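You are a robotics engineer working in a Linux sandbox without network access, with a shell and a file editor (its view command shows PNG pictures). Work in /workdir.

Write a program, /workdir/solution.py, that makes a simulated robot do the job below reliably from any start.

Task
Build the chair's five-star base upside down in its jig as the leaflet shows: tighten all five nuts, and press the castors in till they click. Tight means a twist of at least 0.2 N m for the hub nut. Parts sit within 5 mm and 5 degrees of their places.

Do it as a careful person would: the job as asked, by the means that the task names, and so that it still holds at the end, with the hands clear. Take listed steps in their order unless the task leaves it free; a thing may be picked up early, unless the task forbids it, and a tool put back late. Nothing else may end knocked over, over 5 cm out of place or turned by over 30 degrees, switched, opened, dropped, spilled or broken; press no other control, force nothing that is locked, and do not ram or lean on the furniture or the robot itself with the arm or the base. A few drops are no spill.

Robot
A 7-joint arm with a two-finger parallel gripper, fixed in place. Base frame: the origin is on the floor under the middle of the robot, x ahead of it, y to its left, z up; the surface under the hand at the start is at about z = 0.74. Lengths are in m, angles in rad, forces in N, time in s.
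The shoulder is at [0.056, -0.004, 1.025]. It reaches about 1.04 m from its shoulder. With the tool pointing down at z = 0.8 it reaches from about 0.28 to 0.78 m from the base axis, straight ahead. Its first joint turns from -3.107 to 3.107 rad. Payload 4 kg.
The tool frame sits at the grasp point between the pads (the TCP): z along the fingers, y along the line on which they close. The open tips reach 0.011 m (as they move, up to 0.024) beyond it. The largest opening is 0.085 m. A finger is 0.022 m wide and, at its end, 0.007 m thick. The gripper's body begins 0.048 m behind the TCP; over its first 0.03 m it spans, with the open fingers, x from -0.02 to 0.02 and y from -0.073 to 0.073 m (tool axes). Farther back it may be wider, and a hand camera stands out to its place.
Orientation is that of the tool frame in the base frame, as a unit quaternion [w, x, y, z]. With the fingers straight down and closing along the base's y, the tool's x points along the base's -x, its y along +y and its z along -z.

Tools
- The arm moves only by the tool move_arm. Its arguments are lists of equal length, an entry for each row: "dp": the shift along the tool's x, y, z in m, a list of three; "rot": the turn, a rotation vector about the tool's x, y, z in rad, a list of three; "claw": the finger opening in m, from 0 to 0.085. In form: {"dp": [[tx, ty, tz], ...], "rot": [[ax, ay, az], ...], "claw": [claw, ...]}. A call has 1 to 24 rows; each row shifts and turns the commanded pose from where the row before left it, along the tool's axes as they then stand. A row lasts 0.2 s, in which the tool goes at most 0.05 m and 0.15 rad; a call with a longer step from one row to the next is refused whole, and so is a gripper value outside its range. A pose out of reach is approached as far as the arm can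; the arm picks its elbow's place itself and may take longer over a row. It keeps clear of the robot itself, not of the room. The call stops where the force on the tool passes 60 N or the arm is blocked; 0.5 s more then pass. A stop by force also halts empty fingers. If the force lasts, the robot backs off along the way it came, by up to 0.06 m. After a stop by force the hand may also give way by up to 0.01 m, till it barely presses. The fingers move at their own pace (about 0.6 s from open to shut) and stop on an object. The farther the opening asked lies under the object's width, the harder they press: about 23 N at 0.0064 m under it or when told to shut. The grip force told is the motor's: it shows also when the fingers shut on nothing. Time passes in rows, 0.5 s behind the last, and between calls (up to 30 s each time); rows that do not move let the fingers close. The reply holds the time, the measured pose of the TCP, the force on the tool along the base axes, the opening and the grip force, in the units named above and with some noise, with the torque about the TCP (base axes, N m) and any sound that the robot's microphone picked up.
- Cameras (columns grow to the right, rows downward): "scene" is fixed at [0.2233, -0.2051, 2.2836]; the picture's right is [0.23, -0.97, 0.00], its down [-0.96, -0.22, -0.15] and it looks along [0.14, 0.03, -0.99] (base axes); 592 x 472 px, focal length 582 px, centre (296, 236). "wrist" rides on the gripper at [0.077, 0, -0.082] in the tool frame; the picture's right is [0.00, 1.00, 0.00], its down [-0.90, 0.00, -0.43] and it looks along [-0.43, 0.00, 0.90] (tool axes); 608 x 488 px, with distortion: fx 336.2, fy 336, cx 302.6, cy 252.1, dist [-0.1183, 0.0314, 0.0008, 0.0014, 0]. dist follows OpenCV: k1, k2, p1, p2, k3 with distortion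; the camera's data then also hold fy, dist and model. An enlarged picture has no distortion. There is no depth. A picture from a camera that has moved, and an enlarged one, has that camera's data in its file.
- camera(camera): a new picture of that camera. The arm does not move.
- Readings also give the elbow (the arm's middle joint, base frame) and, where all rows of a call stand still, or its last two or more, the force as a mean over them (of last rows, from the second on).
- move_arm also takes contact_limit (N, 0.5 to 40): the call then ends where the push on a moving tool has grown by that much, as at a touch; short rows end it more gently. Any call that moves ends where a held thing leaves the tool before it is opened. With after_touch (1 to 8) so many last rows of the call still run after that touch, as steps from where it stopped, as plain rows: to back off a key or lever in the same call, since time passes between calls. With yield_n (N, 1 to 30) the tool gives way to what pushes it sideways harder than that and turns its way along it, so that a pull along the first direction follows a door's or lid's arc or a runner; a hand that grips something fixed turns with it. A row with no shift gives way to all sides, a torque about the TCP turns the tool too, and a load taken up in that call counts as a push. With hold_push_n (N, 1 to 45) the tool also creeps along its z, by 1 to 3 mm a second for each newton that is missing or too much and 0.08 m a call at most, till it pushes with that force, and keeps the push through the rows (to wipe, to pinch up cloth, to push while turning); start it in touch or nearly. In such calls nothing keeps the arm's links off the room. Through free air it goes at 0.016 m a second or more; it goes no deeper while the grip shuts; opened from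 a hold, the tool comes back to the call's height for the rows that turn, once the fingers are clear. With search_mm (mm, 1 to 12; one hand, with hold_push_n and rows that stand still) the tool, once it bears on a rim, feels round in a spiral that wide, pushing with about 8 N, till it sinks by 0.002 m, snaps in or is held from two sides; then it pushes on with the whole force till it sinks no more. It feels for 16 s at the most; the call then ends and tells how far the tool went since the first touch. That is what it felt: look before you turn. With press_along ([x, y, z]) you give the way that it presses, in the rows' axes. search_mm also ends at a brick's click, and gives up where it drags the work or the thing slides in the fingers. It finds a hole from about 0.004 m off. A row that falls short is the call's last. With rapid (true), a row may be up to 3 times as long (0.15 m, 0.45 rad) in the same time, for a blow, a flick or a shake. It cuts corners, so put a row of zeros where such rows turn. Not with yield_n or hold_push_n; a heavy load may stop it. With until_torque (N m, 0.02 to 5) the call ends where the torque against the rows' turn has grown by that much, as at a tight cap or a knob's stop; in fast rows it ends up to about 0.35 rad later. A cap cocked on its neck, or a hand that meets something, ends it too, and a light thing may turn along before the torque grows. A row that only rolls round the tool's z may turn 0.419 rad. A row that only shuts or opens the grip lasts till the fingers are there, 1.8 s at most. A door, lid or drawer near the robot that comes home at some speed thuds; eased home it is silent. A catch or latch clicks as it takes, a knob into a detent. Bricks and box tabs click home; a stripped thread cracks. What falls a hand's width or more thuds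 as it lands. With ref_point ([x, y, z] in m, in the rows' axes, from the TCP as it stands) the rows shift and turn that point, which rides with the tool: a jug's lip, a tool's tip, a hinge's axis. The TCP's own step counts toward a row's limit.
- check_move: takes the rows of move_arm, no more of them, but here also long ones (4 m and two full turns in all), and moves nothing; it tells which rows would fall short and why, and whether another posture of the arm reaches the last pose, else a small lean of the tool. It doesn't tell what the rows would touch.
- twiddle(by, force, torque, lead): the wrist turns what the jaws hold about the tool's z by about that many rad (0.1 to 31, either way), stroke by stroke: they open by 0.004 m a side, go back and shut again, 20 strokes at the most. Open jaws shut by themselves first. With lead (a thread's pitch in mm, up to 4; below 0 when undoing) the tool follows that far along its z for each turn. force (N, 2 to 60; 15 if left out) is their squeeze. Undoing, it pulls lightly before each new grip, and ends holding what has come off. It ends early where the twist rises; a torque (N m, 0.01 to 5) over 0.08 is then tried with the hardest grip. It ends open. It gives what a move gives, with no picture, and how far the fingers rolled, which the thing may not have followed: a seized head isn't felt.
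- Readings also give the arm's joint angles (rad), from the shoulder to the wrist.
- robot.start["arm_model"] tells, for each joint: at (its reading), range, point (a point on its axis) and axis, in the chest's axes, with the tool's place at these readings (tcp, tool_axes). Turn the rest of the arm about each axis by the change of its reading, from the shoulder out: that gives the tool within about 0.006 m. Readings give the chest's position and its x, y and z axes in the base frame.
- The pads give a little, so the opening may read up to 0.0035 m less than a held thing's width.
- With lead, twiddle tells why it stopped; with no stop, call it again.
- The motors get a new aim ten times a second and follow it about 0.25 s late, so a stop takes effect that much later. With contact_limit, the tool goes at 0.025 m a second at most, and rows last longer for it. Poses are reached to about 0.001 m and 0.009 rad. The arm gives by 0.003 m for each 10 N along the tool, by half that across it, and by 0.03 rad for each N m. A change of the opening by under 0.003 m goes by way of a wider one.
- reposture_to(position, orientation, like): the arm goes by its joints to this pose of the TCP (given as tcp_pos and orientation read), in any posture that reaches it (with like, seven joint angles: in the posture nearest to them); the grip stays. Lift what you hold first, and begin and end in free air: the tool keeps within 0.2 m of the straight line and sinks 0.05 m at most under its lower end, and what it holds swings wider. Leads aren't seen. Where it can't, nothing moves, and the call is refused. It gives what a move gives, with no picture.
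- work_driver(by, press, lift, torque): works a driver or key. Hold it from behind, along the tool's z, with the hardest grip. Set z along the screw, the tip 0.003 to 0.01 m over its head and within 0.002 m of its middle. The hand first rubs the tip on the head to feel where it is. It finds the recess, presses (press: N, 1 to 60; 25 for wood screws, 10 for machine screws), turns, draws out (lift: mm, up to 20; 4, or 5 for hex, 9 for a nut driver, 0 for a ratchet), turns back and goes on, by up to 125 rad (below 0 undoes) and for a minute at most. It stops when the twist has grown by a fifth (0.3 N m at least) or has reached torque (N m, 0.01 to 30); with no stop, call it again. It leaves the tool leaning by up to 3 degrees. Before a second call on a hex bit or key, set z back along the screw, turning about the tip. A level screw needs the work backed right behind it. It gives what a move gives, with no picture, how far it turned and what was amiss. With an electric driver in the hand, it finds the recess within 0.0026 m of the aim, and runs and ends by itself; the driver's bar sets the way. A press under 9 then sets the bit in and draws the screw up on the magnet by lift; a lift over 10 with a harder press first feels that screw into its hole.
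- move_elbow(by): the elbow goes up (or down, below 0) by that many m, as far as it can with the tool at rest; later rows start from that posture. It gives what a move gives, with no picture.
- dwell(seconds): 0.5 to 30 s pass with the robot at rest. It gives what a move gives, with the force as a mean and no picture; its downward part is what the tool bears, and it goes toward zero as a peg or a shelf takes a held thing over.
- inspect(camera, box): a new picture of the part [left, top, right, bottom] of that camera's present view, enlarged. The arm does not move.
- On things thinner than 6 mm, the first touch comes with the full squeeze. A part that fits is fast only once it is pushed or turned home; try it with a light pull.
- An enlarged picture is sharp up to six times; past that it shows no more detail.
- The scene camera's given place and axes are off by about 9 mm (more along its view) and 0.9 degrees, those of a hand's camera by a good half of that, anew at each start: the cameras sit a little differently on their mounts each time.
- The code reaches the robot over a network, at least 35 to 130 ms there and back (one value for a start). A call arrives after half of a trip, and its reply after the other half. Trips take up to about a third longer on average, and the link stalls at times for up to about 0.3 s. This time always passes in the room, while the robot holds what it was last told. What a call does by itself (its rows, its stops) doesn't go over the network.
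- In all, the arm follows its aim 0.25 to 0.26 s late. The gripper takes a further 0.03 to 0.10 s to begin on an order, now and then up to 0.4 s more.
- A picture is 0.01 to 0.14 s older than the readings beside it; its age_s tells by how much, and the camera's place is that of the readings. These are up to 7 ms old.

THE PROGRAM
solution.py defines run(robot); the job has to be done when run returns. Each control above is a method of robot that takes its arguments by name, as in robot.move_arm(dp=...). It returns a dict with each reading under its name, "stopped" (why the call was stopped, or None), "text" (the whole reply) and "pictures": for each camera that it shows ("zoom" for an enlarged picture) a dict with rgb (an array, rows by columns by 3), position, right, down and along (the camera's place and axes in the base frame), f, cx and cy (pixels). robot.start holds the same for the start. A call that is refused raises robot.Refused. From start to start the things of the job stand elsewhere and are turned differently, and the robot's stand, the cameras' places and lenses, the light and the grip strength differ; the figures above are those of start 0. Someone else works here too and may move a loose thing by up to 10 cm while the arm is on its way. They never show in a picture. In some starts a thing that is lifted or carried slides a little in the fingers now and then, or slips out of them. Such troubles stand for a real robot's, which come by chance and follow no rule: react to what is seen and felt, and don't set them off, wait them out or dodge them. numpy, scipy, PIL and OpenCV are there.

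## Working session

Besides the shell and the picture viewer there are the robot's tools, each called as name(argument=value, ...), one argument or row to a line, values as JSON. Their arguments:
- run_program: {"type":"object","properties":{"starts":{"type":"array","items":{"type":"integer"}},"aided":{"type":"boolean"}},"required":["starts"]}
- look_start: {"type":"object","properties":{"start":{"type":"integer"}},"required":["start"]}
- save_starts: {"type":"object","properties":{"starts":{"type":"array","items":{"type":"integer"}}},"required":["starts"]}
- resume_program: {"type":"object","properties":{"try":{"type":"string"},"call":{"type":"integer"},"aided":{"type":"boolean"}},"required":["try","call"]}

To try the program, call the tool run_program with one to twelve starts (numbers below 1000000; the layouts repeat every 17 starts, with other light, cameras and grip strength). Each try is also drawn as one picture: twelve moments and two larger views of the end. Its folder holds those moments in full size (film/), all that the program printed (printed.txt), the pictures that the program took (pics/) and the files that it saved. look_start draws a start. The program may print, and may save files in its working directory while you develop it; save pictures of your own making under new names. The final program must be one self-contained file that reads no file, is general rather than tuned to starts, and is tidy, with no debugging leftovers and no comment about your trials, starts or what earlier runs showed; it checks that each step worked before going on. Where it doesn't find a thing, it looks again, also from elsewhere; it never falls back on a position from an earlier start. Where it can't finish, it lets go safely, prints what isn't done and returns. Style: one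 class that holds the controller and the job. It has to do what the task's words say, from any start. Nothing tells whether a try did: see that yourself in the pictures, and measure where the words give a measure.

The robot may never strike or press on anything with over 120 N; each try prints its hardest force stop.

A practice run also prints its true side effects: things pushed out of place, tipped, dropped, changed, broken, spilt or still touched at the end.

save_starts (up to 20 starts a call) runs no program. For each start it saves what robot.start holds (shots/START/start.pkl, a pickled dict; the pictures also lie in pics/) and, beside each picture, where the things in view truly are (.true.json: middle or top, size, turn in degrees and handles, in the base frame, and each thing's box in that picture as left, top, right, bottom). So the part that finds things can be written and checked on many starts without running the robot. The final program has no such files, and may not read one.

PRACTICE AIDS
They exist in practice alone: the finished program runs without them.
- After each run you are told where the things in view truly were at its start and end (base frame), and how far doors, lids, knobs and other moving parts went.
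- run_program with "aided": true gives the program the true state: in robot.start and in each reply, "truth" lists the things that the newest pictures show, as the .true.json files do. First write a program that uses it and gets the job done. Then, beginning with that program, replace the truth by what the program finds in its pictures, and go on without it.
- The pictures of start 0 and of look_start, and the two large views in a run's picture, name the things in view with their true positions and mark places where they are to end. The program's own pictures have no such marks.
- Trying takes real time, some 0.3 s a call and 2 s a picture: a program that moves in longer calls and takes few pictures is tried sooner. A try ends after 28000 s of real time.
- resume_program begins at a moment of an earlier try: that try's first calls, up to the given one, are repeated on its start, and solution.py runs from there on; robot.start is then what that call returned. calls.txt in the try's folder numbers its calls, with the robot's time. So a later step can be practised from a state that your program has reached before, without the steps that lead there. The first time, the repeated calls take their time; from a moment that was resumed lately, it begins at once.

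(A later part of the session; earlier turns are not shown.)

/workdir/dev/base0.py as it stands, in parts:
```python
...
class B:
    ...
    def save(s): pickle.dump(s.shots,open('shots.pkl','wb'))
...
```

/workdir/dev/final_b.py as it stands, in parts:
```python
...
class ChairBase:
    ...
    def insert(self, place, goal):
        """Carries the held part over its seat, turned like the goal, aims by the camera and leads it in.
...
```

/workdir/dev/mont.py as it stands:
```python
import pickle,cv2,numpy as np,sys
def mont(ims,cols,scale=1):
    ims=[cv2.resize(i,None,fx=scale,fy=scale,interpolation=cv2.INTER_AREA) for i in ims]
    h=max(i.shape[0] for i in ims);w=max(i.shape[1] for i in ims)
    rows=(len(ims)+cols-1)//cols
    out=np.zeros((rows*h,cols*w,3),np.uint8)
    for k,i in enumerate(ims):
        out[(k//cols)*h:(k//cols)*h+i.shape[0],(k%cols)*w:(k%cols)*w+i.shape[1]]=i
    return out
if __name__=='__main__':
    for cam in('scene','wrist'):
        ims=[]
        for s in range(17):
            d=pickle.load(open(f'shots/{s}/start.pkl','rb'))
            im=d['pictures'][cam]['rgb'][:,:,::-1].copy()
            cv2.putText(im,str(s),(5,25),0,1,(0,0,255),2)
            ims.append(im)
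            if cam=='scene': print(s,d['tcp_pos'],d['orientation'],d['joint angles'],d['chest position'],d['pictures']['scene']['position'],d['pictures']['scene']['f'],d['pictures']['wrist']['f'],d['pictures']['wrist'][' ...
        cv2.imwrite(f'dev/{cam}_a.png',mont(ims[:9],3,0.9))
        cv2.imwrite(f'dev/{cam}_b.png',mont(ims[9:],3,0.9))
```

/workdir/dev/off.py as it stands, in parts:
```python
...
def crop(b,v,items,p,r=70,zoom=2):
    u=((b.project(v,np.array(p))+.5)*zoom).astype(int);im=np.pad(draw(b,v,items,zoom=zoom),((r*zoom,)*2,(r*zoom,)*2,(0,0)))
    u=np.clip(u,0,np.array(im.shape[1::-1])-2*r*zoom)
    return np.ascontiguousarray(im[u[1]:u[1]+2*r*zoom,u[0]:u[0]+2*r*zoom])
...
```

run_program(
  starts=[64,65,66,67,68,69,70,71,72,73,74,75],
)

```text
start 64: the program ran to its end; ended at 2052 s after 810 calls; force stops 0; side effects: none; picture: runs/037_start64/film.png
truly, at the start (base frame, m): base hub middle [0.73, -0.559, 0.769], turned -58.0 degrees; clamp plate middle [0.485, -0.597, 0.751], turned -106.0 degrees; chair leg middle [0.383, 0.335, 0.759], turned 81.0 degrees; chair leg middle [0.474, 0.335, 0.759], turned 90.0 degrees; chair leg middle [0.544, 0.309, 0.759], turned 84.0 degrees; chair leg middle [0.606, 0.327, 0.759], turned 89.0 degrees; chair leg middle [0.692, 0.165, 0.759], turned 106.0 degrees; hub nut middle [0.385, -0.079, 0.747], turned -86.0 degrees; twin castor middle [0.33, -0.367, 0.791], turned -5.0 degrees; hub nut middle [0.354, 0.068, 0.747], turned -91.0 degrees; twin castor middle [0.33, -0.445, 0.791], turned 0.0 degrees; hub nut middle [0.401, 0.15, 0.747], turned -100.0 degrees; twin castor middle [0.33, -0.523, 0.791], turned 5.0 degrees; hub nut middle [0.401, 0.064, 0.747], turned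 -81.0 degrees; twin castor middle [0.33, -0.607, 0.791], turned -5.0 degrees; hub nut middle [0.3, 0.206, 0.747], turned -71.0 degrees
truly, at the end (base frame, m): base hub middle [0.581, -0.155, 0.782], turned 54.0 degrees; clamp plate middle [0.568, -0.151, 0.803], turned -90.0 degrees; chair leg middle [0.407, -0.15, 0.779], turned 180.0 degrees; chair leg middle [0.523, 0.01, 0.779], turned 108.0 degrees; chair leg middle [0.522, -0.31, 0.779], turned -108.0 degrees; chair leg middle [0.711, -0.051, 0.779], turned 36.0 degrees; chair leg middle [0.711, -0.249, 0.779], turned -36.0 degrees; hub nut middle [0.628, -0.19, 0.805], turned -125.0 degrees; twin castor middle [0.289, -0.15, 0.821], turned 180.0 degrees; hub nut middle [0.554, -0.213, 0.805], turned 180.0 degrees; twin castor middle [0.486, 0.122, 0.821], turned 108.0 degrees; hub nut middle [0.628, -0.112, 0.805], turned 176.0 degrees; twin castor middle [0.485, -0.422, 0.821], turned -108.0 degrees; hub nut middle [0.509, -0.151, 0.805], turned -171.0 degrees; twin castor middle [0.806, 0.018, 0.821], turned 36.0 degrees; hub nut middle [0.554, -0.088, 0.805], turned -135.0 degrees
The base is built.

start 65: the program ran to its end; ended at 2020 s after 797 calls; force stops 0; side effects: none; picture: runs/037_start65/film.png
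truly, at the start (base frame, m): base hub middle [0.748, -0.491, 0.769], turned -73.0 degrees; clamp plate middle [0.479, -0.637, 0.751], turned -83.0 degrees; chair leg middle [0.388, 0.305, 0.759], turned 90.0 degrees; chair leg middle [0.442, 0.26, 0.759], turned 88.0 degrees; chair leg middle [0.544, 0.338, 0.759], turned 88.0 degrees; chair leg middle [0.608, 0.222, 0.759], turned 87.0 degrees; chair leg middle [0.694, 0.326, 0.759], turned 101.0 degrees; hub nut middle [0.327, -0.06, 0.747], turned -112.0 degrees; twin castor middle [0.33, -0.367, 0.791], turned -5.0 degrees; hub nut middle [0.381, 0.02, 0.747], turned -71.0 degrees; twin castor middle [0.33, -0.445, 0.791], turned 0.0 degrees; hub nut middle [0.365, 0.153, 0.747], turned -77.0 degrees; twin castor middle [0.33, -0.523, 0.791], turned 5.0 degrees; hub nut middle [0.438, 0.035, 0.747], turned -118.0 degrees; twin castor middle [0.33, -0.607, 0.791], turned -5.0 degrees; hub nut middle [0.293, 0.136, 0.747], turned -83.0 degrees
truly, at the end (base frame, m): base hub middle [0.573, -0.143, 0.782], turned -163.0 degrees; clamp plate middle [0.573, -0.158, 0.803], turned -19.0 degrees; chair leg middle [0.407, -0.149, 0.779], turned -180.0 degrees; chair leg middle [0.523, 0.01, 0.779], turned 108.0 degrees; chair leg middle [0.523, -0.31, 0.779], turned -108.0 degrees; chair leg middle [0.712, -0.052, 0.779], turned 36.0 degrees; chair leg middle [0.711, -0.248, 0.779], turned -36.0 degrees; hub nut middle [0.556, -0.087, 0.805], turned -135.0 degrees; twin castor middle [0.289, -0.15, 0.821], turned -180.0 degrees; hub nut middle [0.629, -0.189, 0.805], turned -97.0 degrees; twin castor middle [0.486, 0.122, 0.821], turned 108.0 degrees; hub nut middle [0.51, -0.149, 0.805], turned -151.0 degrees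; twin castor middle [0.486, -0.422, 0.821], turned -108.0 degrees; hub nut middle [0.629, -0.112, 0.805], turned -174.0 degrees; twin castor middle [0.808, 0.017, 0.821], turned 36.0 degrees; hub nut middle [0.555, -0.212, 0.805], turned -163.0 degrees
The base is built.

start 66: the program ran to its end; ended at 2125 s after 873 calls; force stops 0; side effects: none; picture: runs/037_start66/film.png
truly, at the start (base frame, m): base hub middle [0.759, -0.53, 0.769], turned -72.0 degrees; clamp plate middle [0.517, -0.654, 0.751], turned -84.0 degrees; chair leg middle [0.375, 0.336, 0.759], turned 96.0 degrees; chair leg middle [0.447, 0.28, 0.759], turned 92.0 degrees; chair leg middle [0.52, 0.34, 0.759], turned 97.0 degrees; chair leg middle [0.617, 0.345, 0.759], turned 93.0 degrees; chair leg middle [0.73, 0.193, 0.759], turned 81.0 degrees; hub nut middle [0.336, -0.075, 0.747], turned -86.0 degrees; twin castor middle [0.33, -0.367, 0.791], turned -5.0 degrees; hub nut middle [0.369, -0.012, 0.747], turned -84.0 degrees; twin castor middle [0.33, -0.445, 0.791], turned 0.0 degrees; hub nut middle [0.369, 0.148, 0.747], turned -126.0 degrees; twin castor middle [0.33, -0.523, 0.791], turned 5.0 degrees; hub nut middle [0.373, 0.057, 0.747], turned -128.0 degrees; twin castor middle [0.33, -0.607, 0.791], turned -5.0 degrees; hub nut middle [0.29, 0.192, 0.747], turned -73.0 degrees
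truly, at the end (base frame, m): base hub middle [0.573, -0.142, 0.782], turned -162.0 degrees; clamp plate middle [0.573, -0.157, 0.803], turned -18.0 degrees; chair leg middle [0.408, -0.15, 0.779], turned -179.0 degrees; chair leg middle [0.523, 0.01, 0.779], turned 108.0 degrees; chair leg middle [0.523, -0.309, 0.779], turned -108.0 degrees; chair leg middle [0.712, -0.052, 0.779], turned 36.0 degrees; chair leg middle [0.711, -0.249, 0.779], turned -36.0 degrees; hub nut middle [0.555, -0.212, 0.805], turned -117.0 degrees; twin castor middle [0.289, -0.151, 0.821], turned -179.0 degrees; hub nut middle [0.629, -0.188, 0.805], turned -114.0 degrees; twin castor middle [0.485, 0.122, 0.821], turned 109.0 degrees; hub nut middle [0.629, -0.111, 0.805], turned 158.0 degrees; twin castor middle [0.486, -0.422, 0.821], turned -108.0 degrees; hub nut middle [0.509, -0.149, 0.805], turned -177.0 degrees; twin castor middle [0.808, 0.017, 0.821], turned 35.0 degrees; hub nut middle [0.555, -0.087, 0.805], turned -144.0 degrees
The base is built.

start 67: the program ran to its end; ended at 2303 s after 943 calls; force stops 0; side effects: none; picture: runs/037_start67/film.png
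truly, at the start (base frame, m): base hub middle [0.717, -0.498, 0.769], turned -101.0 degrees; clamp plate middle [0.491, -0.627, 0.751], turned -106.0 degrees; chair leg middle [0.353, 0.307, 0.759], turned 93.0 degrees; chair leg middle [0.411, 0.313, 0.759], turned 87.0 degrees; chair leg middle [0.512, 0.293, 0.759], turned 77.0 degrees; chair leg middle [0.604, 0.227, 0.759], turned 88.0 degrees; chair leg middle [0.725, 0.29, 0.759], turned 65.0 degrees; hub nut middle [0.304, -0.023, 0.747], turned -87.0 degrees; twin castor middle [0.33, -0.367, 0.791], turned -5.0 degrees; hub nut middle [0.372, 0.14, 0.747], turned -77.0 degrees; twin castor middle [0.33, -0.445, 0.791], turned 0.0 degrees; hub nut middle [0.271, 0.092, 0.747], turned -87.0 degrees; twin castor middle [0.33, -0.523, 0.791], turned 5.0 degrees; hub nut middle [0.304, 0.155, 0.747], turned -63.0 degrees; twin castor middle [0.33, -0.607, 0.791], turned -5.0 degrees; hub nut middle [0.294, 0.22, 0.747], turned -65.0 degrees
truly, at the end (base frame, m): base hub middle [0.573, -0.158, 0.782], turned -18.0 degrees; clamp plate middle [0.567, -0.15, 0.803], turned -90.0 degrees; chair leg middle [0.408, -0.151, 0.779], turned -180.0 degrees; chair leg middle [0.524, 0.009, 0.779], turned 108.0 degrees; chair leg middle [0.523, -0.31, 0.779], turned -108.0 degrees; chair leg middle [0.712, -0.052, 0.779], turned 36.0 degrees; chair leg middle [0.711, -0.249, 0.779], turned -36.0 degrees; hub nut middle [0.555, -0.088, 0.805], turned -109.0 degrees; twin castor middle [0.29, -0.152, 0.821], turned -179.0 degrees; hub nut middle [0.628, -0.112, 0.805], turned -129.0 degrees; twin castor middle [0.487, 0.121, 0.821], turned 108.0 degrees; hub nut middle [0.554, -0.214, 0.805], turned -148.0 degrees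; twin castor middle [0.486, -0.423, 0.821], turned -108.0 degrees; hub nut middle [0.628, -0.19, 0.805], turned -168.0 degrees; twin castor middle [0.807, 0.018, 0.821], turned 37.0 degrees; hub nut middle [0.509, -0.151, 0.805], turned -148.0 degrees
nut: the fingers closed to 0.000 m and not on the nut
The base is built.

start 68: the program ran to its end; ended at 2228 s after 927 calls; force stops 0; side effects: none; picture: runs/037_start68/film.png
truly, at the start (base frame, m): base hub middle [0.717, -0.482, 0.769], turned -51.0 degrees; clamp plate middle [0.473, -0.608, 0.751], turned -92.0 degrees; chair leg middle [0.397, 0.238, 0.759], turned 87.0 degrees; chair leg middle [0.457, 0.294, 0.759], turned 92.0 degrees; chair leg middle [0.522, 0.296, 0.759], turned 93.0 degrees; chair leg middle [0.597, 0.274, 0.759], turned 92.0 degrees; chair leg middle [0.738, 0.19, 0.759], turned 117.0 degrees; hub nut middle [0.282, -0.036, 0.747], turned -74.0 degrees; twin castor middle [0.33, -0.367, 0.791], turned -5.0 degrees; hub nut middle [0.431, 0.09, 0.747], turned -83.0 degrees; twin castor middle [0.33, -0.445, 0.791], turned 0.0 degrees; hub nut middle [0.292, 0.078, 0.747], turned -107.0 degrees; twin castor middle [0.33, -0.523, 0.791], turned 5.0 degrees; hub nut middle [0.401, 0.026, 0.747], turned -83.0 degrees; twin castor middle [0.33, -0.607, 0.791], turned -5.0 degrees; hub nut middle [0.346, 0.09, 0.747], turned -101.0 degrees
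truly, at the end (base frame, m): base hub middle [0.581, -0.155, 0.782], turned 54.0 degrees; clamp plate middle [0.573, -0.157, 0.803], turned -18.0 degrees; chair leg middle [0.408, -0.15, 0.779], turned 180.0 degrees; chair leg middle [0.524, 0.01, 0.779], turned 108.0 degrees; chair leg middle [0.523, -0.309, 0.779], turned -108.0 degrees; chair leg middle [0.712, -0.052, 0.779], turned 36.0 degrees; chair leg middle [0.71, -0.249, 0.779], turned -36.0 degrees; hub nut middle [0.555, -0.213, 0.805], turned -117.0 degrees; twin castor middle [0.29, -0.149, 0.821], turned -180.0 degrees; hub nut middle [0.629, -0.112, 0.805], turned -159.0 degrees; twin castor middle [0.487, 0.122, 0.821], turned 108.0 degrees; hub nut middle [0.555, -0.088, 0.805], turned -170.0 degrees; twin castor middle [0.486, -0.422, 0.821], turned -108.0 degrees; hub nut middle [0.509, -0.15, 0.805], turned -127.0 degrees; twin castor middle [0.808, 0.017, 0.821], turned 35.0 degrees; hub nut middle [0.629, -0.189, 0.805], turned -179.0 degrees
leg: the fingers closed to 0.000 m and not on the leg
The base is built.

start 69: the program ran to its end; ended at 2129 s after 894 calls; force stops 0; side effects: none; picture: runs/037_start69/film.png
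truly, at the start (base frame, m): base hub middle [0.714, -0.505, 0.769], turned -118.0 degrees; clamp plate middle [0.483, -0.634, 0.751], turned -85.0 degrees; chair leg middle [0.353, 0.34, 0.759], turned 87.0 degrees; chair leg middle [0.448, 0.337, 0.759], turned 87.0 degrees; chair leg middle [0.521, 0.273, 0.759], turned 91.0 degrees; chair leg middle [0.614, 0.27, 0.759], turned 97.0 degrees; chair leg middle [0.737, 0.243, 0.759], turned 60.0 degrees; hub nut middle [0.413, 0.03, 0.747], turned -100.0 degrees; twin castor middle [0.33, -0.367, 0.791], turned -5.0 degrees; hub nut middle [0.293, 0.018, 0.747], turned -126.0 degrees; twin castor middle [0.33, -0.445, 0.791], turned 0.0 degrees; hub nut middle [0.384, -0.025, 0.747], turned -101.0 degrees; twin castor middle [0.33, -0.523, 0.791], turned 5.0 degrees; hub nut middle [0.394, 0.162, 0.747], turned -69.0 degrees; twin castor middle [0.33, -0.607, 0.791], turned -5.0 degrees; hub nut middle [0.296, 0.251, 0.747], turned -78.0 degrees
truly, at the end (base frame, m): base hub middle [0.572, -0.157, 0.782], turned -18.0 degrees; clamp plate middle [0.572, -0.158, 0.803], turned -18.0 degrees; chair leg middle [0.406, -0.149, 0.779], turned -180.0 degrees; chair leg middle [0.522, 0.01, 0.779], turned 108.0 degrees; chair leg middle [0.523, -0.31, 0.779], turned -108.0 degrees; chair leg middle [0.71, -0.052, 0.779], turned 36.0 degrees; chair leg middle [0.71, -0.249, 0.779], turned -35.0 degrees; hub nut middle [0.508, -0.15, 0.805], turned -153.0 degrees; twin castor middle [0.288, -0.149, 0.821], turned -180.0 degrees; hub nut middle [0.554, -0.213, 0.805], turned -175.0 degrees; twin castor middle [0.485, 0.122, 0.821], turned 109.0 degrees; hub nut middle [0.555, -0.087, 0.805], turned -134.0 degrees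; twin castor middle [0.487, -0.423, 0.821], turned -108.0 degrees; hub nut middle [0.628, -0.112, 0.805], turned -146.0 degrees; twin castor middle [0.805, 0.018, 0.821], turned 36.0 degrees; hub nut middle [0.628, -0.189, 0.805], turned -171.0 degrees
The base is built.

start 70: the program ran to its end; ended at 2153 s after 790 calls; force stops 0; side effects: none; picture: runs/037_start70/film.png
truly, at the start (base frame, m): base hub middle [0.723, -0.332, 0.769], turned -113.0 degrees; clamp plate middle [0.485, -0.383, 0.751], turned -99.0 degrees; chair leg middle [0.369, 0.531, 0.759], turned 87.0 degrees; chair leg middle [0.424, 0.507, 0.759], turned 90.0 degrees; chair leg middle [0.511, 0.524, 0.759], turned 88.0 degrees; chair leg middle [0.606, 0.396, 0.759], turned 84.0 degrees; chair leg middle [0.734, 0.39, 0.759], turned 97.0 degrees; hub nut middle [0.311, 0.136, 0.747], turned -96.0 degrees; twin castor middle [0.33, -0.167, 0.791], turned -5.0 degrees; hub nut middle [0.409, 0.113, 0.747], turned -83.0 degrees; twin castor middle [0.33, -0.245, 0.791], turned 0.0 degrees; hub nut middle [0.301, 0.286, 0.747], turned -58.0 degrees; twin castor middle [0.33, -0.323, 0.791], turned 5.0 degrees; hub nut middle [0.341, 0.351, 0.747], turned -74.0 degrees; twin castor middle [0.33, -0.407, 0.791], turned -5.0 degrees; hub nut middle [0.308, 0.412, 0.747], turned -67.0 degrees
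truly, at the end (base frame, m): base hub middle [0.568, 0.049, 0.782], turned -90.0 degrees; clamp plate middle [0.574, 0.042, 0.803], turned -18.0 degrees; chair leg middle [0.408, 0.049, 0.779], turned 180.0 degrees; chair leg middle [0.524, -0.111, 0.779], turned -108.0 degrees; chair leg middle [0.711, -0.05, 0.779], turned -36.0 degrees; chair leg middle [0.522, 0.208, 0.779], turned 109.0 degrees; chair leg middle [0.711, 0.148, 0.779], turned 36.0 degrees; hub nut middle [0.555, -0.013, 0.805], turned -143.0 degrees; twin castor middle [0.29, 0.05, 0.821], turned 180.0 degrees; hub nut middle [0.555, 0.112, 0.805], turned -109.0 degrees; twin castor middle [0.487, -0.223, 0.821], turned -108.0 degrees; hub nut middle [0.629, 0.01, 0.805], turned -153.0 degrees; twin castor middle [0.485, 0.32, 0.821], turned 109.0 degrees; hub nut middle [0.509, 0.049, 0.805], turned -151.0 degrees; twin castor middle [0.807, -0.119, 0.821], turned -36.0 degrees; hub nut middle [0.629, 0.088, 0.805], turned -147.0 degrees
leg: the leg slipped out of the fingers
The base is built.

start 71: the program ran to its end; ended at 2333 s after 928 calls; force stops 0; side effects: none; picture: runs/037_start71/film.png
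truly, at the start (base frame, m): base hub middle [0.699, -0.484, 0.769], turned -72.0 degrees; clamp plate middle [0.481, -0.608, 0.751], turned -96.0 degrees; chair leg middle [0.362, 0.307, 0.759], turned 89.0 degrees; chair leg middle [0.464, 0.307, 0.759], turned 85.0 degrees; chair leg middle [0.527, 0.317, 0.759], turned 87.0 degrees; chair leg middle [0.603, 0.325, 0.759], turned 99.0 degrees; chair leg middle [0.736, 0.287, 0.759], turned 86.0 degrees; hub nut middle [0.354, -0.073, 0.747], turned -100.0 degrees; twin castor middle [0.33, -0.367, 0.791], turned -5.0 degrees; hub nut middle [0.384, 0.03, 0.747], turned -67.0 degrees; twin castor middle [0.33, -0.445, 0.791], turned 0.0 degrees; hub nut middle [0.434, 0.018, 0.747], turned -88.0 degrees; twin castor middle [0.33, -0.523, 0.791], turned 5.0 degrees; hub nut middle [0.334, 0.02, 0.747], turned -68.0 degrees; twin castor middle [0.33, -0.607, 0.791], turned -5.0 degrees; hub nut middle [0.32, 0.122, 0.747], turned -114.0 degrees
truly, at the end (base frame, m): base hub middle [0.573, -0.158, 0.782], turned -18.0 degrees; clamp plate middle [0.569, -0.151, 0.803], turned -90.0 degrees; chair leg middle [0.408, -0.151, 0.779], turned -179.0 degrees; chair leg middle [0.524, 0.01, 0.779], turned 108.0 degrees; chair leg middle [0.523, -0.31, 0.779], turned -109.0 degrees; chair leg middle [0.712, -0.052, 0.779], turned 36.0 degrees; chair leg middle [0.712, -0.248, 0.779], turned -36.0 degrees; hub nut middle [0.629, -0.19, 0.805], turned -132.0 degrees; twin castor middle [0.29, -0.152, 0.821], turned -179.0 degrees; hub nut middle [0.51, -0.15, 0.805], turned -119.0 degrees; twin castor middle [0.487, 0.122, 0.821], turned 108.0 degrees; hub nut middle [0.629, -0.112, 0.805], turned -137.0 degrees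; twin castor middle [0.485, -0.422, 0.821], turned -109.0 degrees; hub nut middle [0.555, -0.213, 0.805], turned -117.0 degrees; twin castor middle [0.808, 0.017, 0.821], turned 35.0 degrees; hub nut middle [0.556, -0.088, 0.805], turned 175.0 degrees
leg: the leg is no longer where it was seen
nut: the nut slipped out of the fingers
castor: the castor slipped out of the fingers
The base is built.

start 72: the program ran to its end; ended at 2060 s after 759 calls; force stops 0; side effects: none; picture: runs/037_start72/film.png
truly, at the start (base frame, m): base hub middle [0.813, -0.327, 0.769], turned -53.0 degrees; clamp plate middle [0.528, -0.405, 0.751], turned -91.0 degrees; chair leg middle [0.39, 0.55, 0.759], turned 84.0 degrees; chair leg middle [0.467, 0.484, 0.759], turned 86.0 degrees; chair leg middle [0.551, 0.479, 0.759], turned 87.0 degrees; chair leg middle [0.615, 0.481, 0.759], turned 86.0 degrees; chair leg middle [0.708, 0.535, 0.759], turned 91.0 degrees; hub nut middle [0.378, 0.282, 0.747], turned -100.0 degrees; twin castor middle [0.33, -0.167, 0.791], turned -5.0 degrees; hub nut middle [0.359, 0.194, 0.747], turned -120.0 degrees; twin castor middle [0.33, -0.245, 0.791], turned 0.0 degrees; hub nut middle [0.307, 0.23, 0.747], turned -129.0 degrees; twin castor middle [0.33, -0.323, 0.791], turned 5.0 degrees; hub nut middle [0.272, 0.335, 0.747], turned -96.0 degrees; twin castor middle [0.33, -0.407, 0.791], turned -5.0 degrees; hub nut middle [0.362, 0.399, 0.747], turned -80.0 degrees
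truly, at the end (base frame, m): base hub middle [0.568, 0.05, 0.782], turned -90.0 degrees; clamp plate middle [0.574, 0.043, 0.803], turned -19.0 degrees; chair leg middle [0.523, -0.11, 0.779], turned -108.0 degrees; chair leg middle [0.408, 0.051, 0.779], turned 180.0 degrees; chair leg middle [0.523, 0.209, 0.779], turned 108.0 degrees; chair leg middle [0.71, -0.049, 0.779], turned -36.0 degrees; chair leg middle [0.711, 0.148, 0.779], turned 36.0 degrees; hub nut middle [0.51, 0.05, 0.805], turned -155.0 degrees; twin castor middle [0.29, 0.051, 0.821], turned -179.0 degrees; hub nut middle [0.556, 0.112, 0.805], turned 175.0 degrees; twin castor middle [0.486, -0.222, 0.821], turned -108.0 degrees; hub nut middle [0.555, -0.013, 0.805], turned -175.0 degrees; twin castor middle [0.486, 0.321, 0.821], turned 108.0 degrees; hub nut middle [0.629, 0.01, 0.805], turned 157.0 degrees; twin castor middle [0.806, -0.119, 0.821], turned -36.0 degrees; hub nut middle [0.629, 0.088, 0.805], turned -139.0 degrees
The base is built.

start 73: the program ran to its end; ended at 9428 s after 6270 calls; force stops 0; side effects: none; picture: runs/037_start73/film.png
truly, at the start (base frame, m): base hub middle [0.771, -0.504, 0.769], turned -58.0 degrees; clamp plate middle [0.513, -0.626, 0.751], turned -85.0 degrees; chair leg middle [0.356, 0.315, 0.759], turned 89.0 degrees; chair leg middle [0.414, 0.314, 0.759], turned 90.0 degrees; chair leg middle [0.529, 0.279, 0.759], turned 84.0 degrees; chair leg middle [0.619, 0.259, 0.759], turned 91.0 degrees; chair leg middle [0.704, 0.281, 0.759], turned 88.0 degrees; hub nut middle [0.3, -0.059, 0.747], turned -70.0 degrees; twin castor middle [0.33, -0.367, 0.791], turned -5.0 degrees; hub nut middle [0.373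, -0.023, 0.747], turned -90.0 degrees; twin castor middle [0.33, -0.445, 0.791], turned 0.0 degrees; hub nut middle [0.377, 0.164, 0.747], turned -124.0 degrees; twin castor middle [0.33, -0.523, 0.791], turned 5.0 degrees; hub nut middle [0.279, 0.059, 0.747], turned -111.0 degrees; twin castor middle [0.33, -0.607, 0.791], turned -5.0 degrees; hub nut middle [0.281, 0.124, 0.747], turned -111.0 degrees
truly, at the end (base frame, m): base hub middle [0.562, -0.131, 0.786], turned 63.0 degrees; clamp plate middle [0.513, -0.626, 0.751], turned -85.0 degrees; chair leg middle [0.356, 0.315, 0.759], turned 89.0 degrees; chair leg middle [0.414, 0.314, 0.759], turned 90.0 degrees; chair leg middle [0.529, 0.279, 0.759], turned 84.0 degrees; chair leg middle [0.696, 0.17, 0.759], turned 90.0 degrees; chair leg middle [0.645, -0.208, 0.789], turned -21.0 degrees; twin castor middle [0.33, -0.367, 0.791], turned -5.0 degrees; twin castor middle [0.33, -0.445, 0.791], turned 0.0 degrees; hub nut middle [0.377, 0.164, 0.747], turned -124.0 degrees; twin castor middle [0.33, -0.523, 0.791], turned 5.0 degrees; hub nut middle [0.279, 0.059, 0.747], turned -111.0 degrees; twin castor middle [0.33, -0.607, 0.791], turned -5.0 degrees; hub nut middle [0.281, 0.124, 0.747], turned -111.0 degrees; twin castor middle [0.33, -0.685, 0.791], turned 0.0 degrees; leaflet middle [0.963, -0.126, 0.873], turned -97.0 degrees
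leg: the leg can't be made out in the fingers
leg: the leg is not home
leg: the leg is not home
leg: the leg did not go in
leg: the leg did not go in
leg: the leg did not go in
leg: the leg did not go in
leg: the leg is not home
leg: the leg did not go in
leg: the leg did not go in
leg: the leg is not home
leg: the leg did not go in
leg: the leg is not home
leg: the leg did not go in
leg: the leg is not home
leg: the leg is not home
leg: the leg did not go in
leg: the leg did not go in
leg: the leg did not go in
leg: the leg did not go in
leg: the leg did not go in
leg: the leg is not home
leg: the leg did not go in
Not done: 5 x leg, 1 x clamp plate, 5 x nut, 5 x castor

start 74: the program ran to its end; ended at 2211 s after 923 calls; force stops 0; side effects: none; picture: runs/037_start74/film.png
truly, at the start (base frame, m): base hub middle [0.781, -0.45, 0.769], turned -66.0 degrees; clamp plate middle [0.52, -0.483, 0.751], turned -75.0 degrees; chair leg middle [0.36, 0.404, 0.759], turned 88.0 degrees; chair leg middle [0.444, 0.373, 0.759], turned 100.0 degrees; chair leg middle [0.53, 0.393, 0.759], turned 84.0 degrees; chair leg middle [0.611, 0.305, 0.759], turned 80.0 degrees; chair leg middle [0.807, 0.378, 0.759], turned 63.0 degrees; hub nut middle [0.373, 0.142, 0.747], turned -89.0 degrees; twin castor middle [0.33, -0.267, 0.791], turned -5.0 degrees; hub nut middle [0.356, 0.071, 0.747], turned -78.0 degrees; twin castor middle [0.33, -0.345, 0.791], turned 0.0 degrees; hub nut middle [0.278, 0.106, 0.747], turned -91.0 degrees; twin castor middle [0.33, -0.423, 0.791], turned 5.0 degrees; hub nut middle [0.346, 0.241, 0.747], turned -100.0 degrees; twin castor middle [0.33, -0.507, 0.791], turned -5.0 degrees; hub nut middle [0.294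, 0.198, 0.747], turned -94.0 degrees
truly, at the end (base frame, m): base hub middle [0.581, -0.054, 0.782], turned 54.0 degrees; clamp plate middle [0.572, -0.056, 0.803], turned -18.0 degrees; chair leg middle [0.406, -0.049, 0.779], turned 180.0 degrees; chair leg middle [0.523, 0.11, 0.779], turned 108.0 degrees; chair leg middle [0.522, -0.208, 0.779], turned -108.0 degrees; chair leg middle [0.711, 0.049, 0.779], turned 36.0 degrees; chair leg middle [0.709, -0.148, 0.779], turned -36.0 degrees; hub nut middle [0.509, -0.049, 0.805], turned -119.0 degrees; twin castor middle [0.288, -0.048, 0.821], turned 180.0 degrees; hub nut middle [0.554, 0.013, 0.805], turned -113.0 degrees; twin castor middle [0.487, 0.223, 0.821], turned 108.0 degrees; hub nut middle [0.554, -0.112, 0.805], turned -166.0 degrees; twin castor middle [0.486, -0.321, 0.821], turned -108.0 degrees; hub nut middle [0.628, -0.011, 0.805], turned -148.0 degrees; twin castor middle [0.807, 0.118, 0.821], turned 36.0 degrees; hub nut middle [0.628, -0.088, 0.805], turned -163.0 degrees
leg: the leg is no longer where it was seen
The base is built.

start 75: the program ran to its end; ended at 2260 s after 895 calls; force stops 0; side effects: none; picture: runs/037_start75/film.png
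truly, at the start (base frame, m): base hub middle [0.705, -0.451, 0.769], turned -87.0 degrees; clamp plate middle [0.499, -0.644, 0.751], turned -92.0 degrees; chair leg middle [0.393, 0.304, 0.759], turned 86.0 degrees; chair leg middle [0.459, 0.306, 0.759], turned 96.0 degrees; chair leg middle [0.535, 0.326, 0.759], turned 99.0 degrees; chair leg middle [0.626, 0.316, 0.759], turned 86.0 degrees; chair leg middle [0.695, 0.317, 0.759], turned 91.0 degrees; hub nut middle [0.379, 0.083, 0.747], turned -114.0 degrees; twin castor middle [0.33, -0.367, 0.791], turned -5.0 degrees; hub nut middle [0.422, -0.077, 0.747], turned -68.0 degrees; twin castor middle [0.33, -0.445, 0.791], turned 0.0 degrees; hub nut middle [0.382, -0.026, 0.747], turned -59.0 degrees; twin castor middle [0.33, -0.523, 0.791], turned 5.0 degrees; hub nut middle [0.399, 0.033, 0.747], turned -71.0 degrees; twin castor middle [0.33, -0.607, 0.791], turned -5.0 degrees; hub nut middle [0.314, 0.183, 0.747], turned -126.0 degrees
truly, at the end (base frame, m): base hub middle [0.568, -0.15, 0.782], turned -90.0 degrees; clamp plate middle [0.572, -0.157, 0.803], turned -18.0 degrees; chair leg middle [0.406, -0.15, 0.779], turned -180.0 degrees; chair leg middle [0.523, 0.01, 0.779], turned 108.0 degrees; chair leg middle [0.523, -0.31, 0.779], turned -108.0 degrees; chair leg middle [0.711, -0.052, 0.779], turned 36.0 degrees; chair leg middle [0.71, -0.249, 0.779], turned -36.0 degrees; hub nut middle [0.628, -0.189, 0.805], turned -165.0 degrees; twin castor middle [0.288, -0.151, 0.821], turned -179.0 degrees; hub nut middle [0.629, -0.111, 0.805], turned -113.0 degrees; twin castor middle [0.486, 0.122, 0.821], turned 108.0 degrees; hub nut middle [0.555, -0.087, 0.805], turned -82.0 degrees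; twin castor middle [0.487, -0.423, 0.821], turned -108.0 degrees; hub nut middle [0.509, -0.15, 0.805], turned -141.0 degrees; twin castor middle [0.807, 0.018, 0.821], turned 36.0 degrees; hub nut middle [0.555, -0.213, 0.805], turned 155.0 degrees
The base is built.
```

```bash
cd /workdir; cmp solution.py dev/final_b.py && echo same; python3 - <<'E'
import cv2,glob,sys,numpy as np
sys.path.insert(0,'dev')
from mont import mont
from PIL import Image, ImageDraw
ns=sorted(int(f.split('/')[-1].split('_')[0]) for f in glob.glob('runs/037_start73/pics/*_wrist.png'))
ims=[]
for n in ns[12:36]:
    im=cv2.imread(f'runs/037_start73/pics/{n:03d}_wrist.png'); cv2.putText(im,str(n),(5,35),0,1.2,(0,255,255),3); ims.append(im)
cv2.imwrite('dev/v0.png',mont(ims,6,0.5))
M=Image.new('RGB',(4*400,3*320))
for k,s in enumerate(range(64,76)):
    im=Image.open(sorted(glob.glob(f'runs/037_start{s}/film/*.png'))[-1]).convert('RGB').crop((70,0,570,400)).resize((400,320),Image.LANCZOS)
    ImageDraw.Draw(im).text((5,5),str(s),fill='yellow'); M.paste(im,((k%4)*400,(k//4)*320))
M.save('dev/ends37.png')
E
grep camera runs/037_start73/calls.txt | sed -n '12,36p' | awk '{printf "%s@%s ",$1,$2}'
```

```text
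same
26@58.5 30@86.3 43@106.7 55@119.9 63@131.3 80@156.0 83@163.2 86@169.0 102@192.4 115@209.4 120@217.1 128@226.2 131@228.9 143@244.7 148@251.8 159@267.1 162@269.5 171@279.8 174@282.9 185@300.9 188@309.1 190@312.3 192@316.2 194@320.4 196@324.3 
```

View /workdir/dev/v0.png

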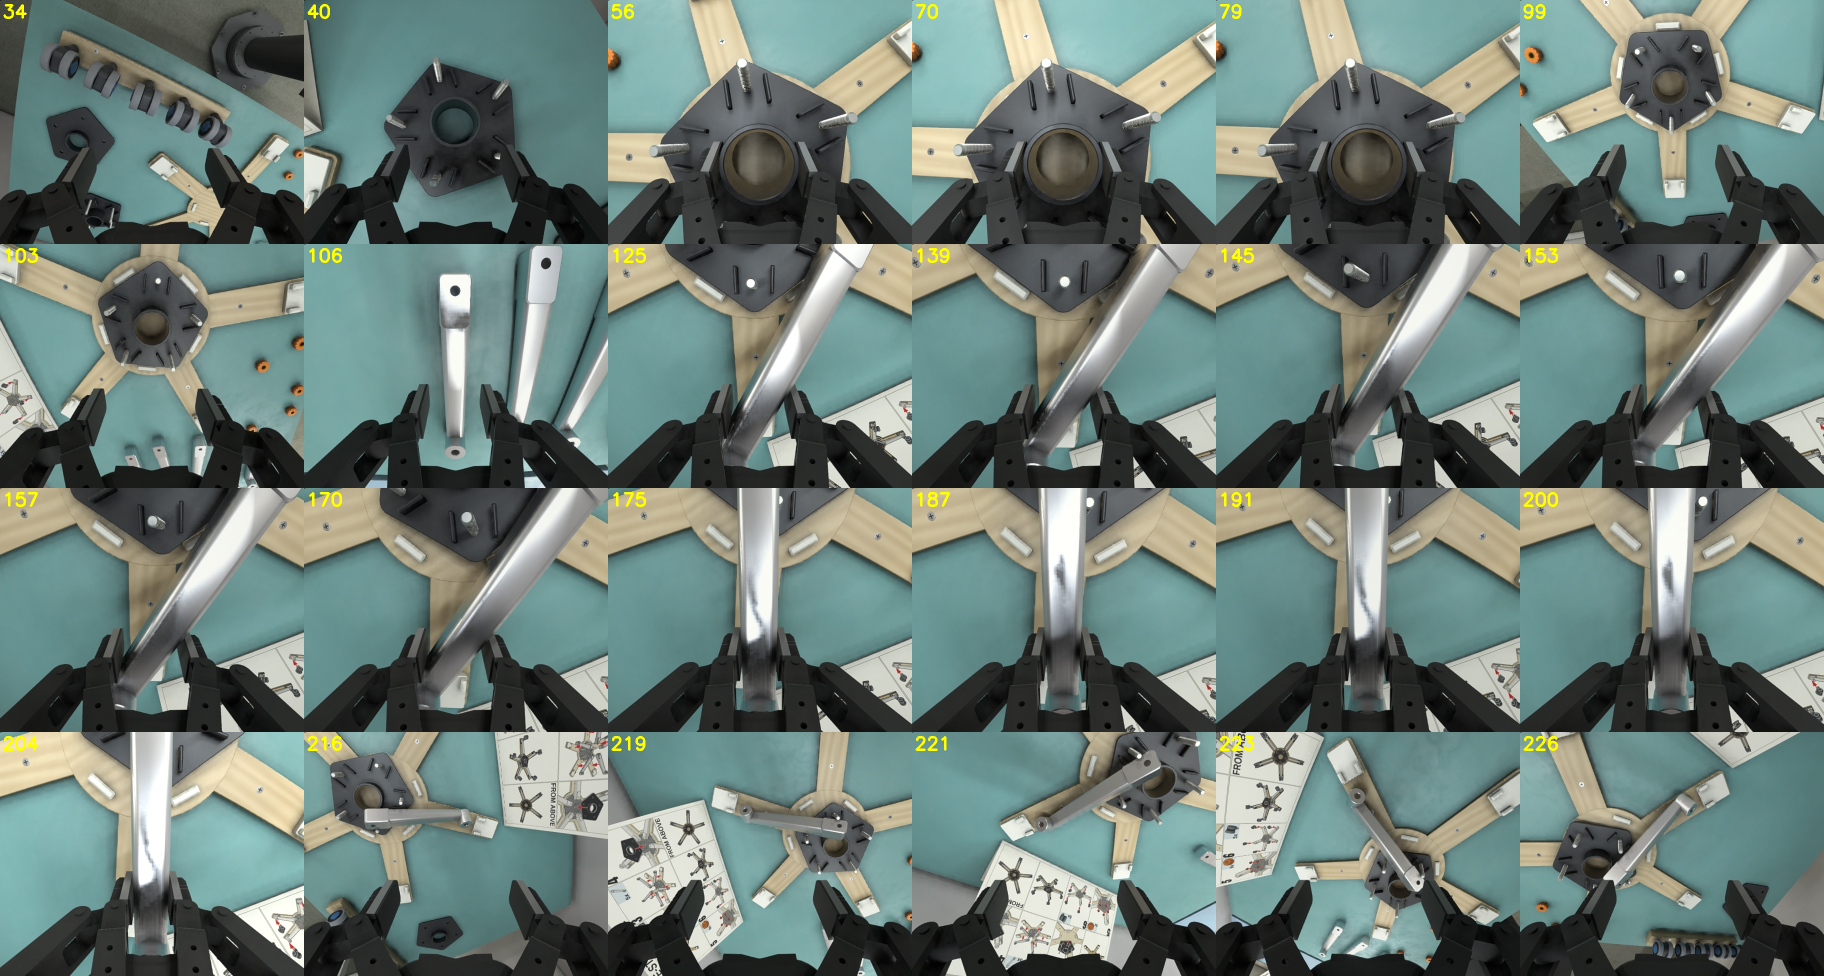

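View /workdir/dev/ends37.png

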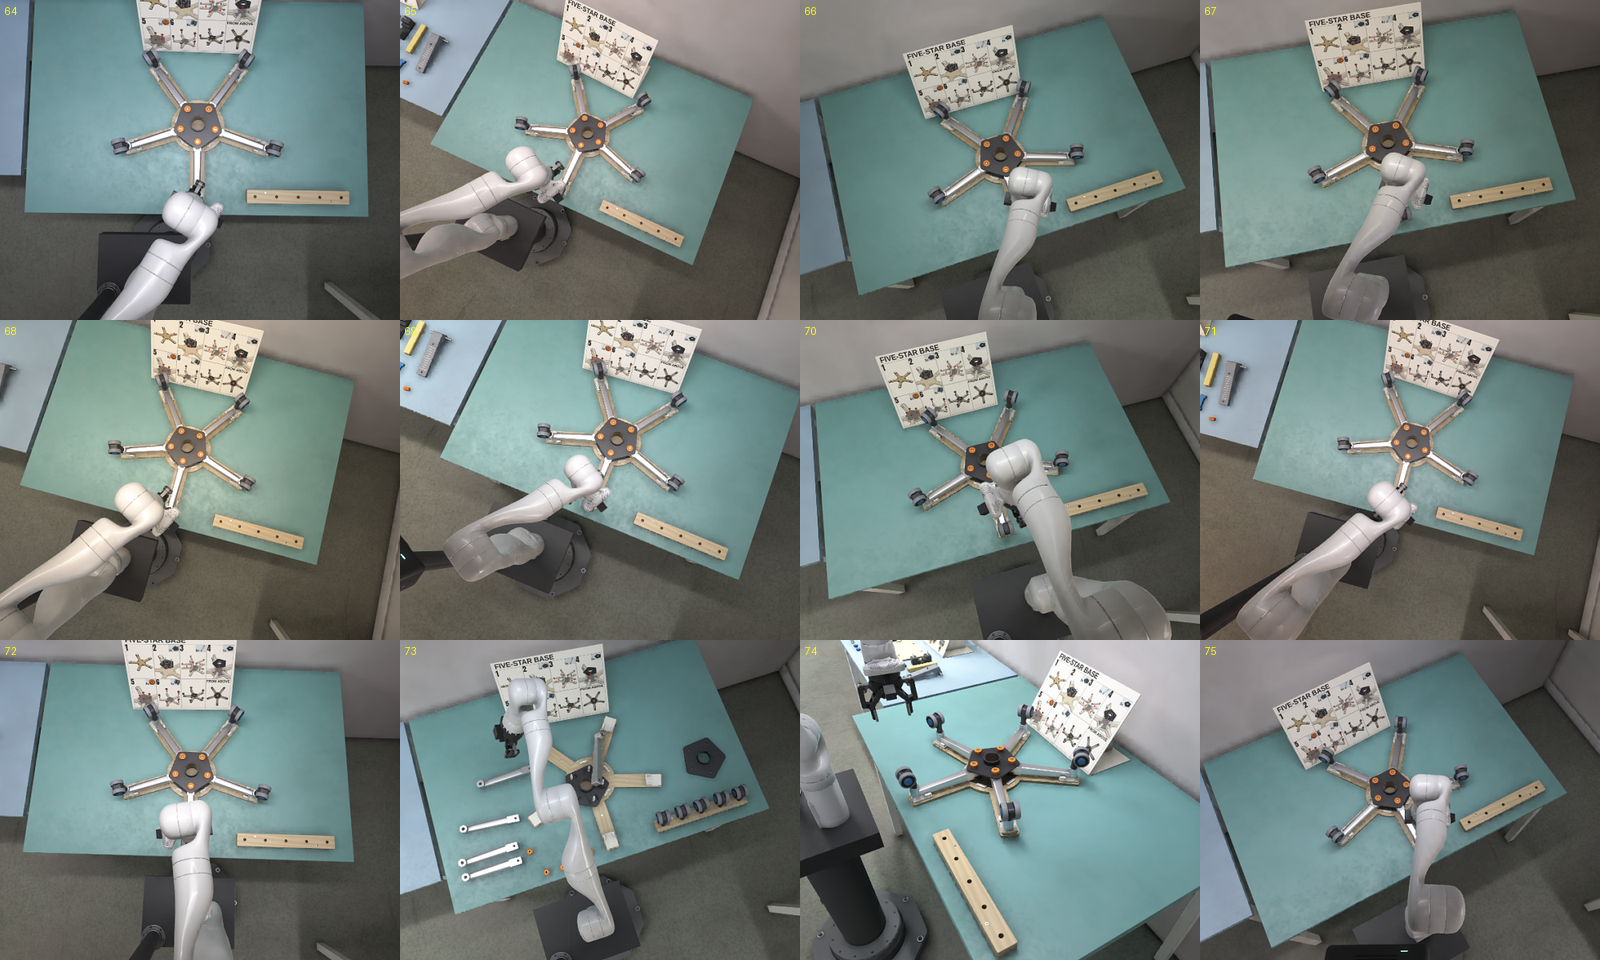

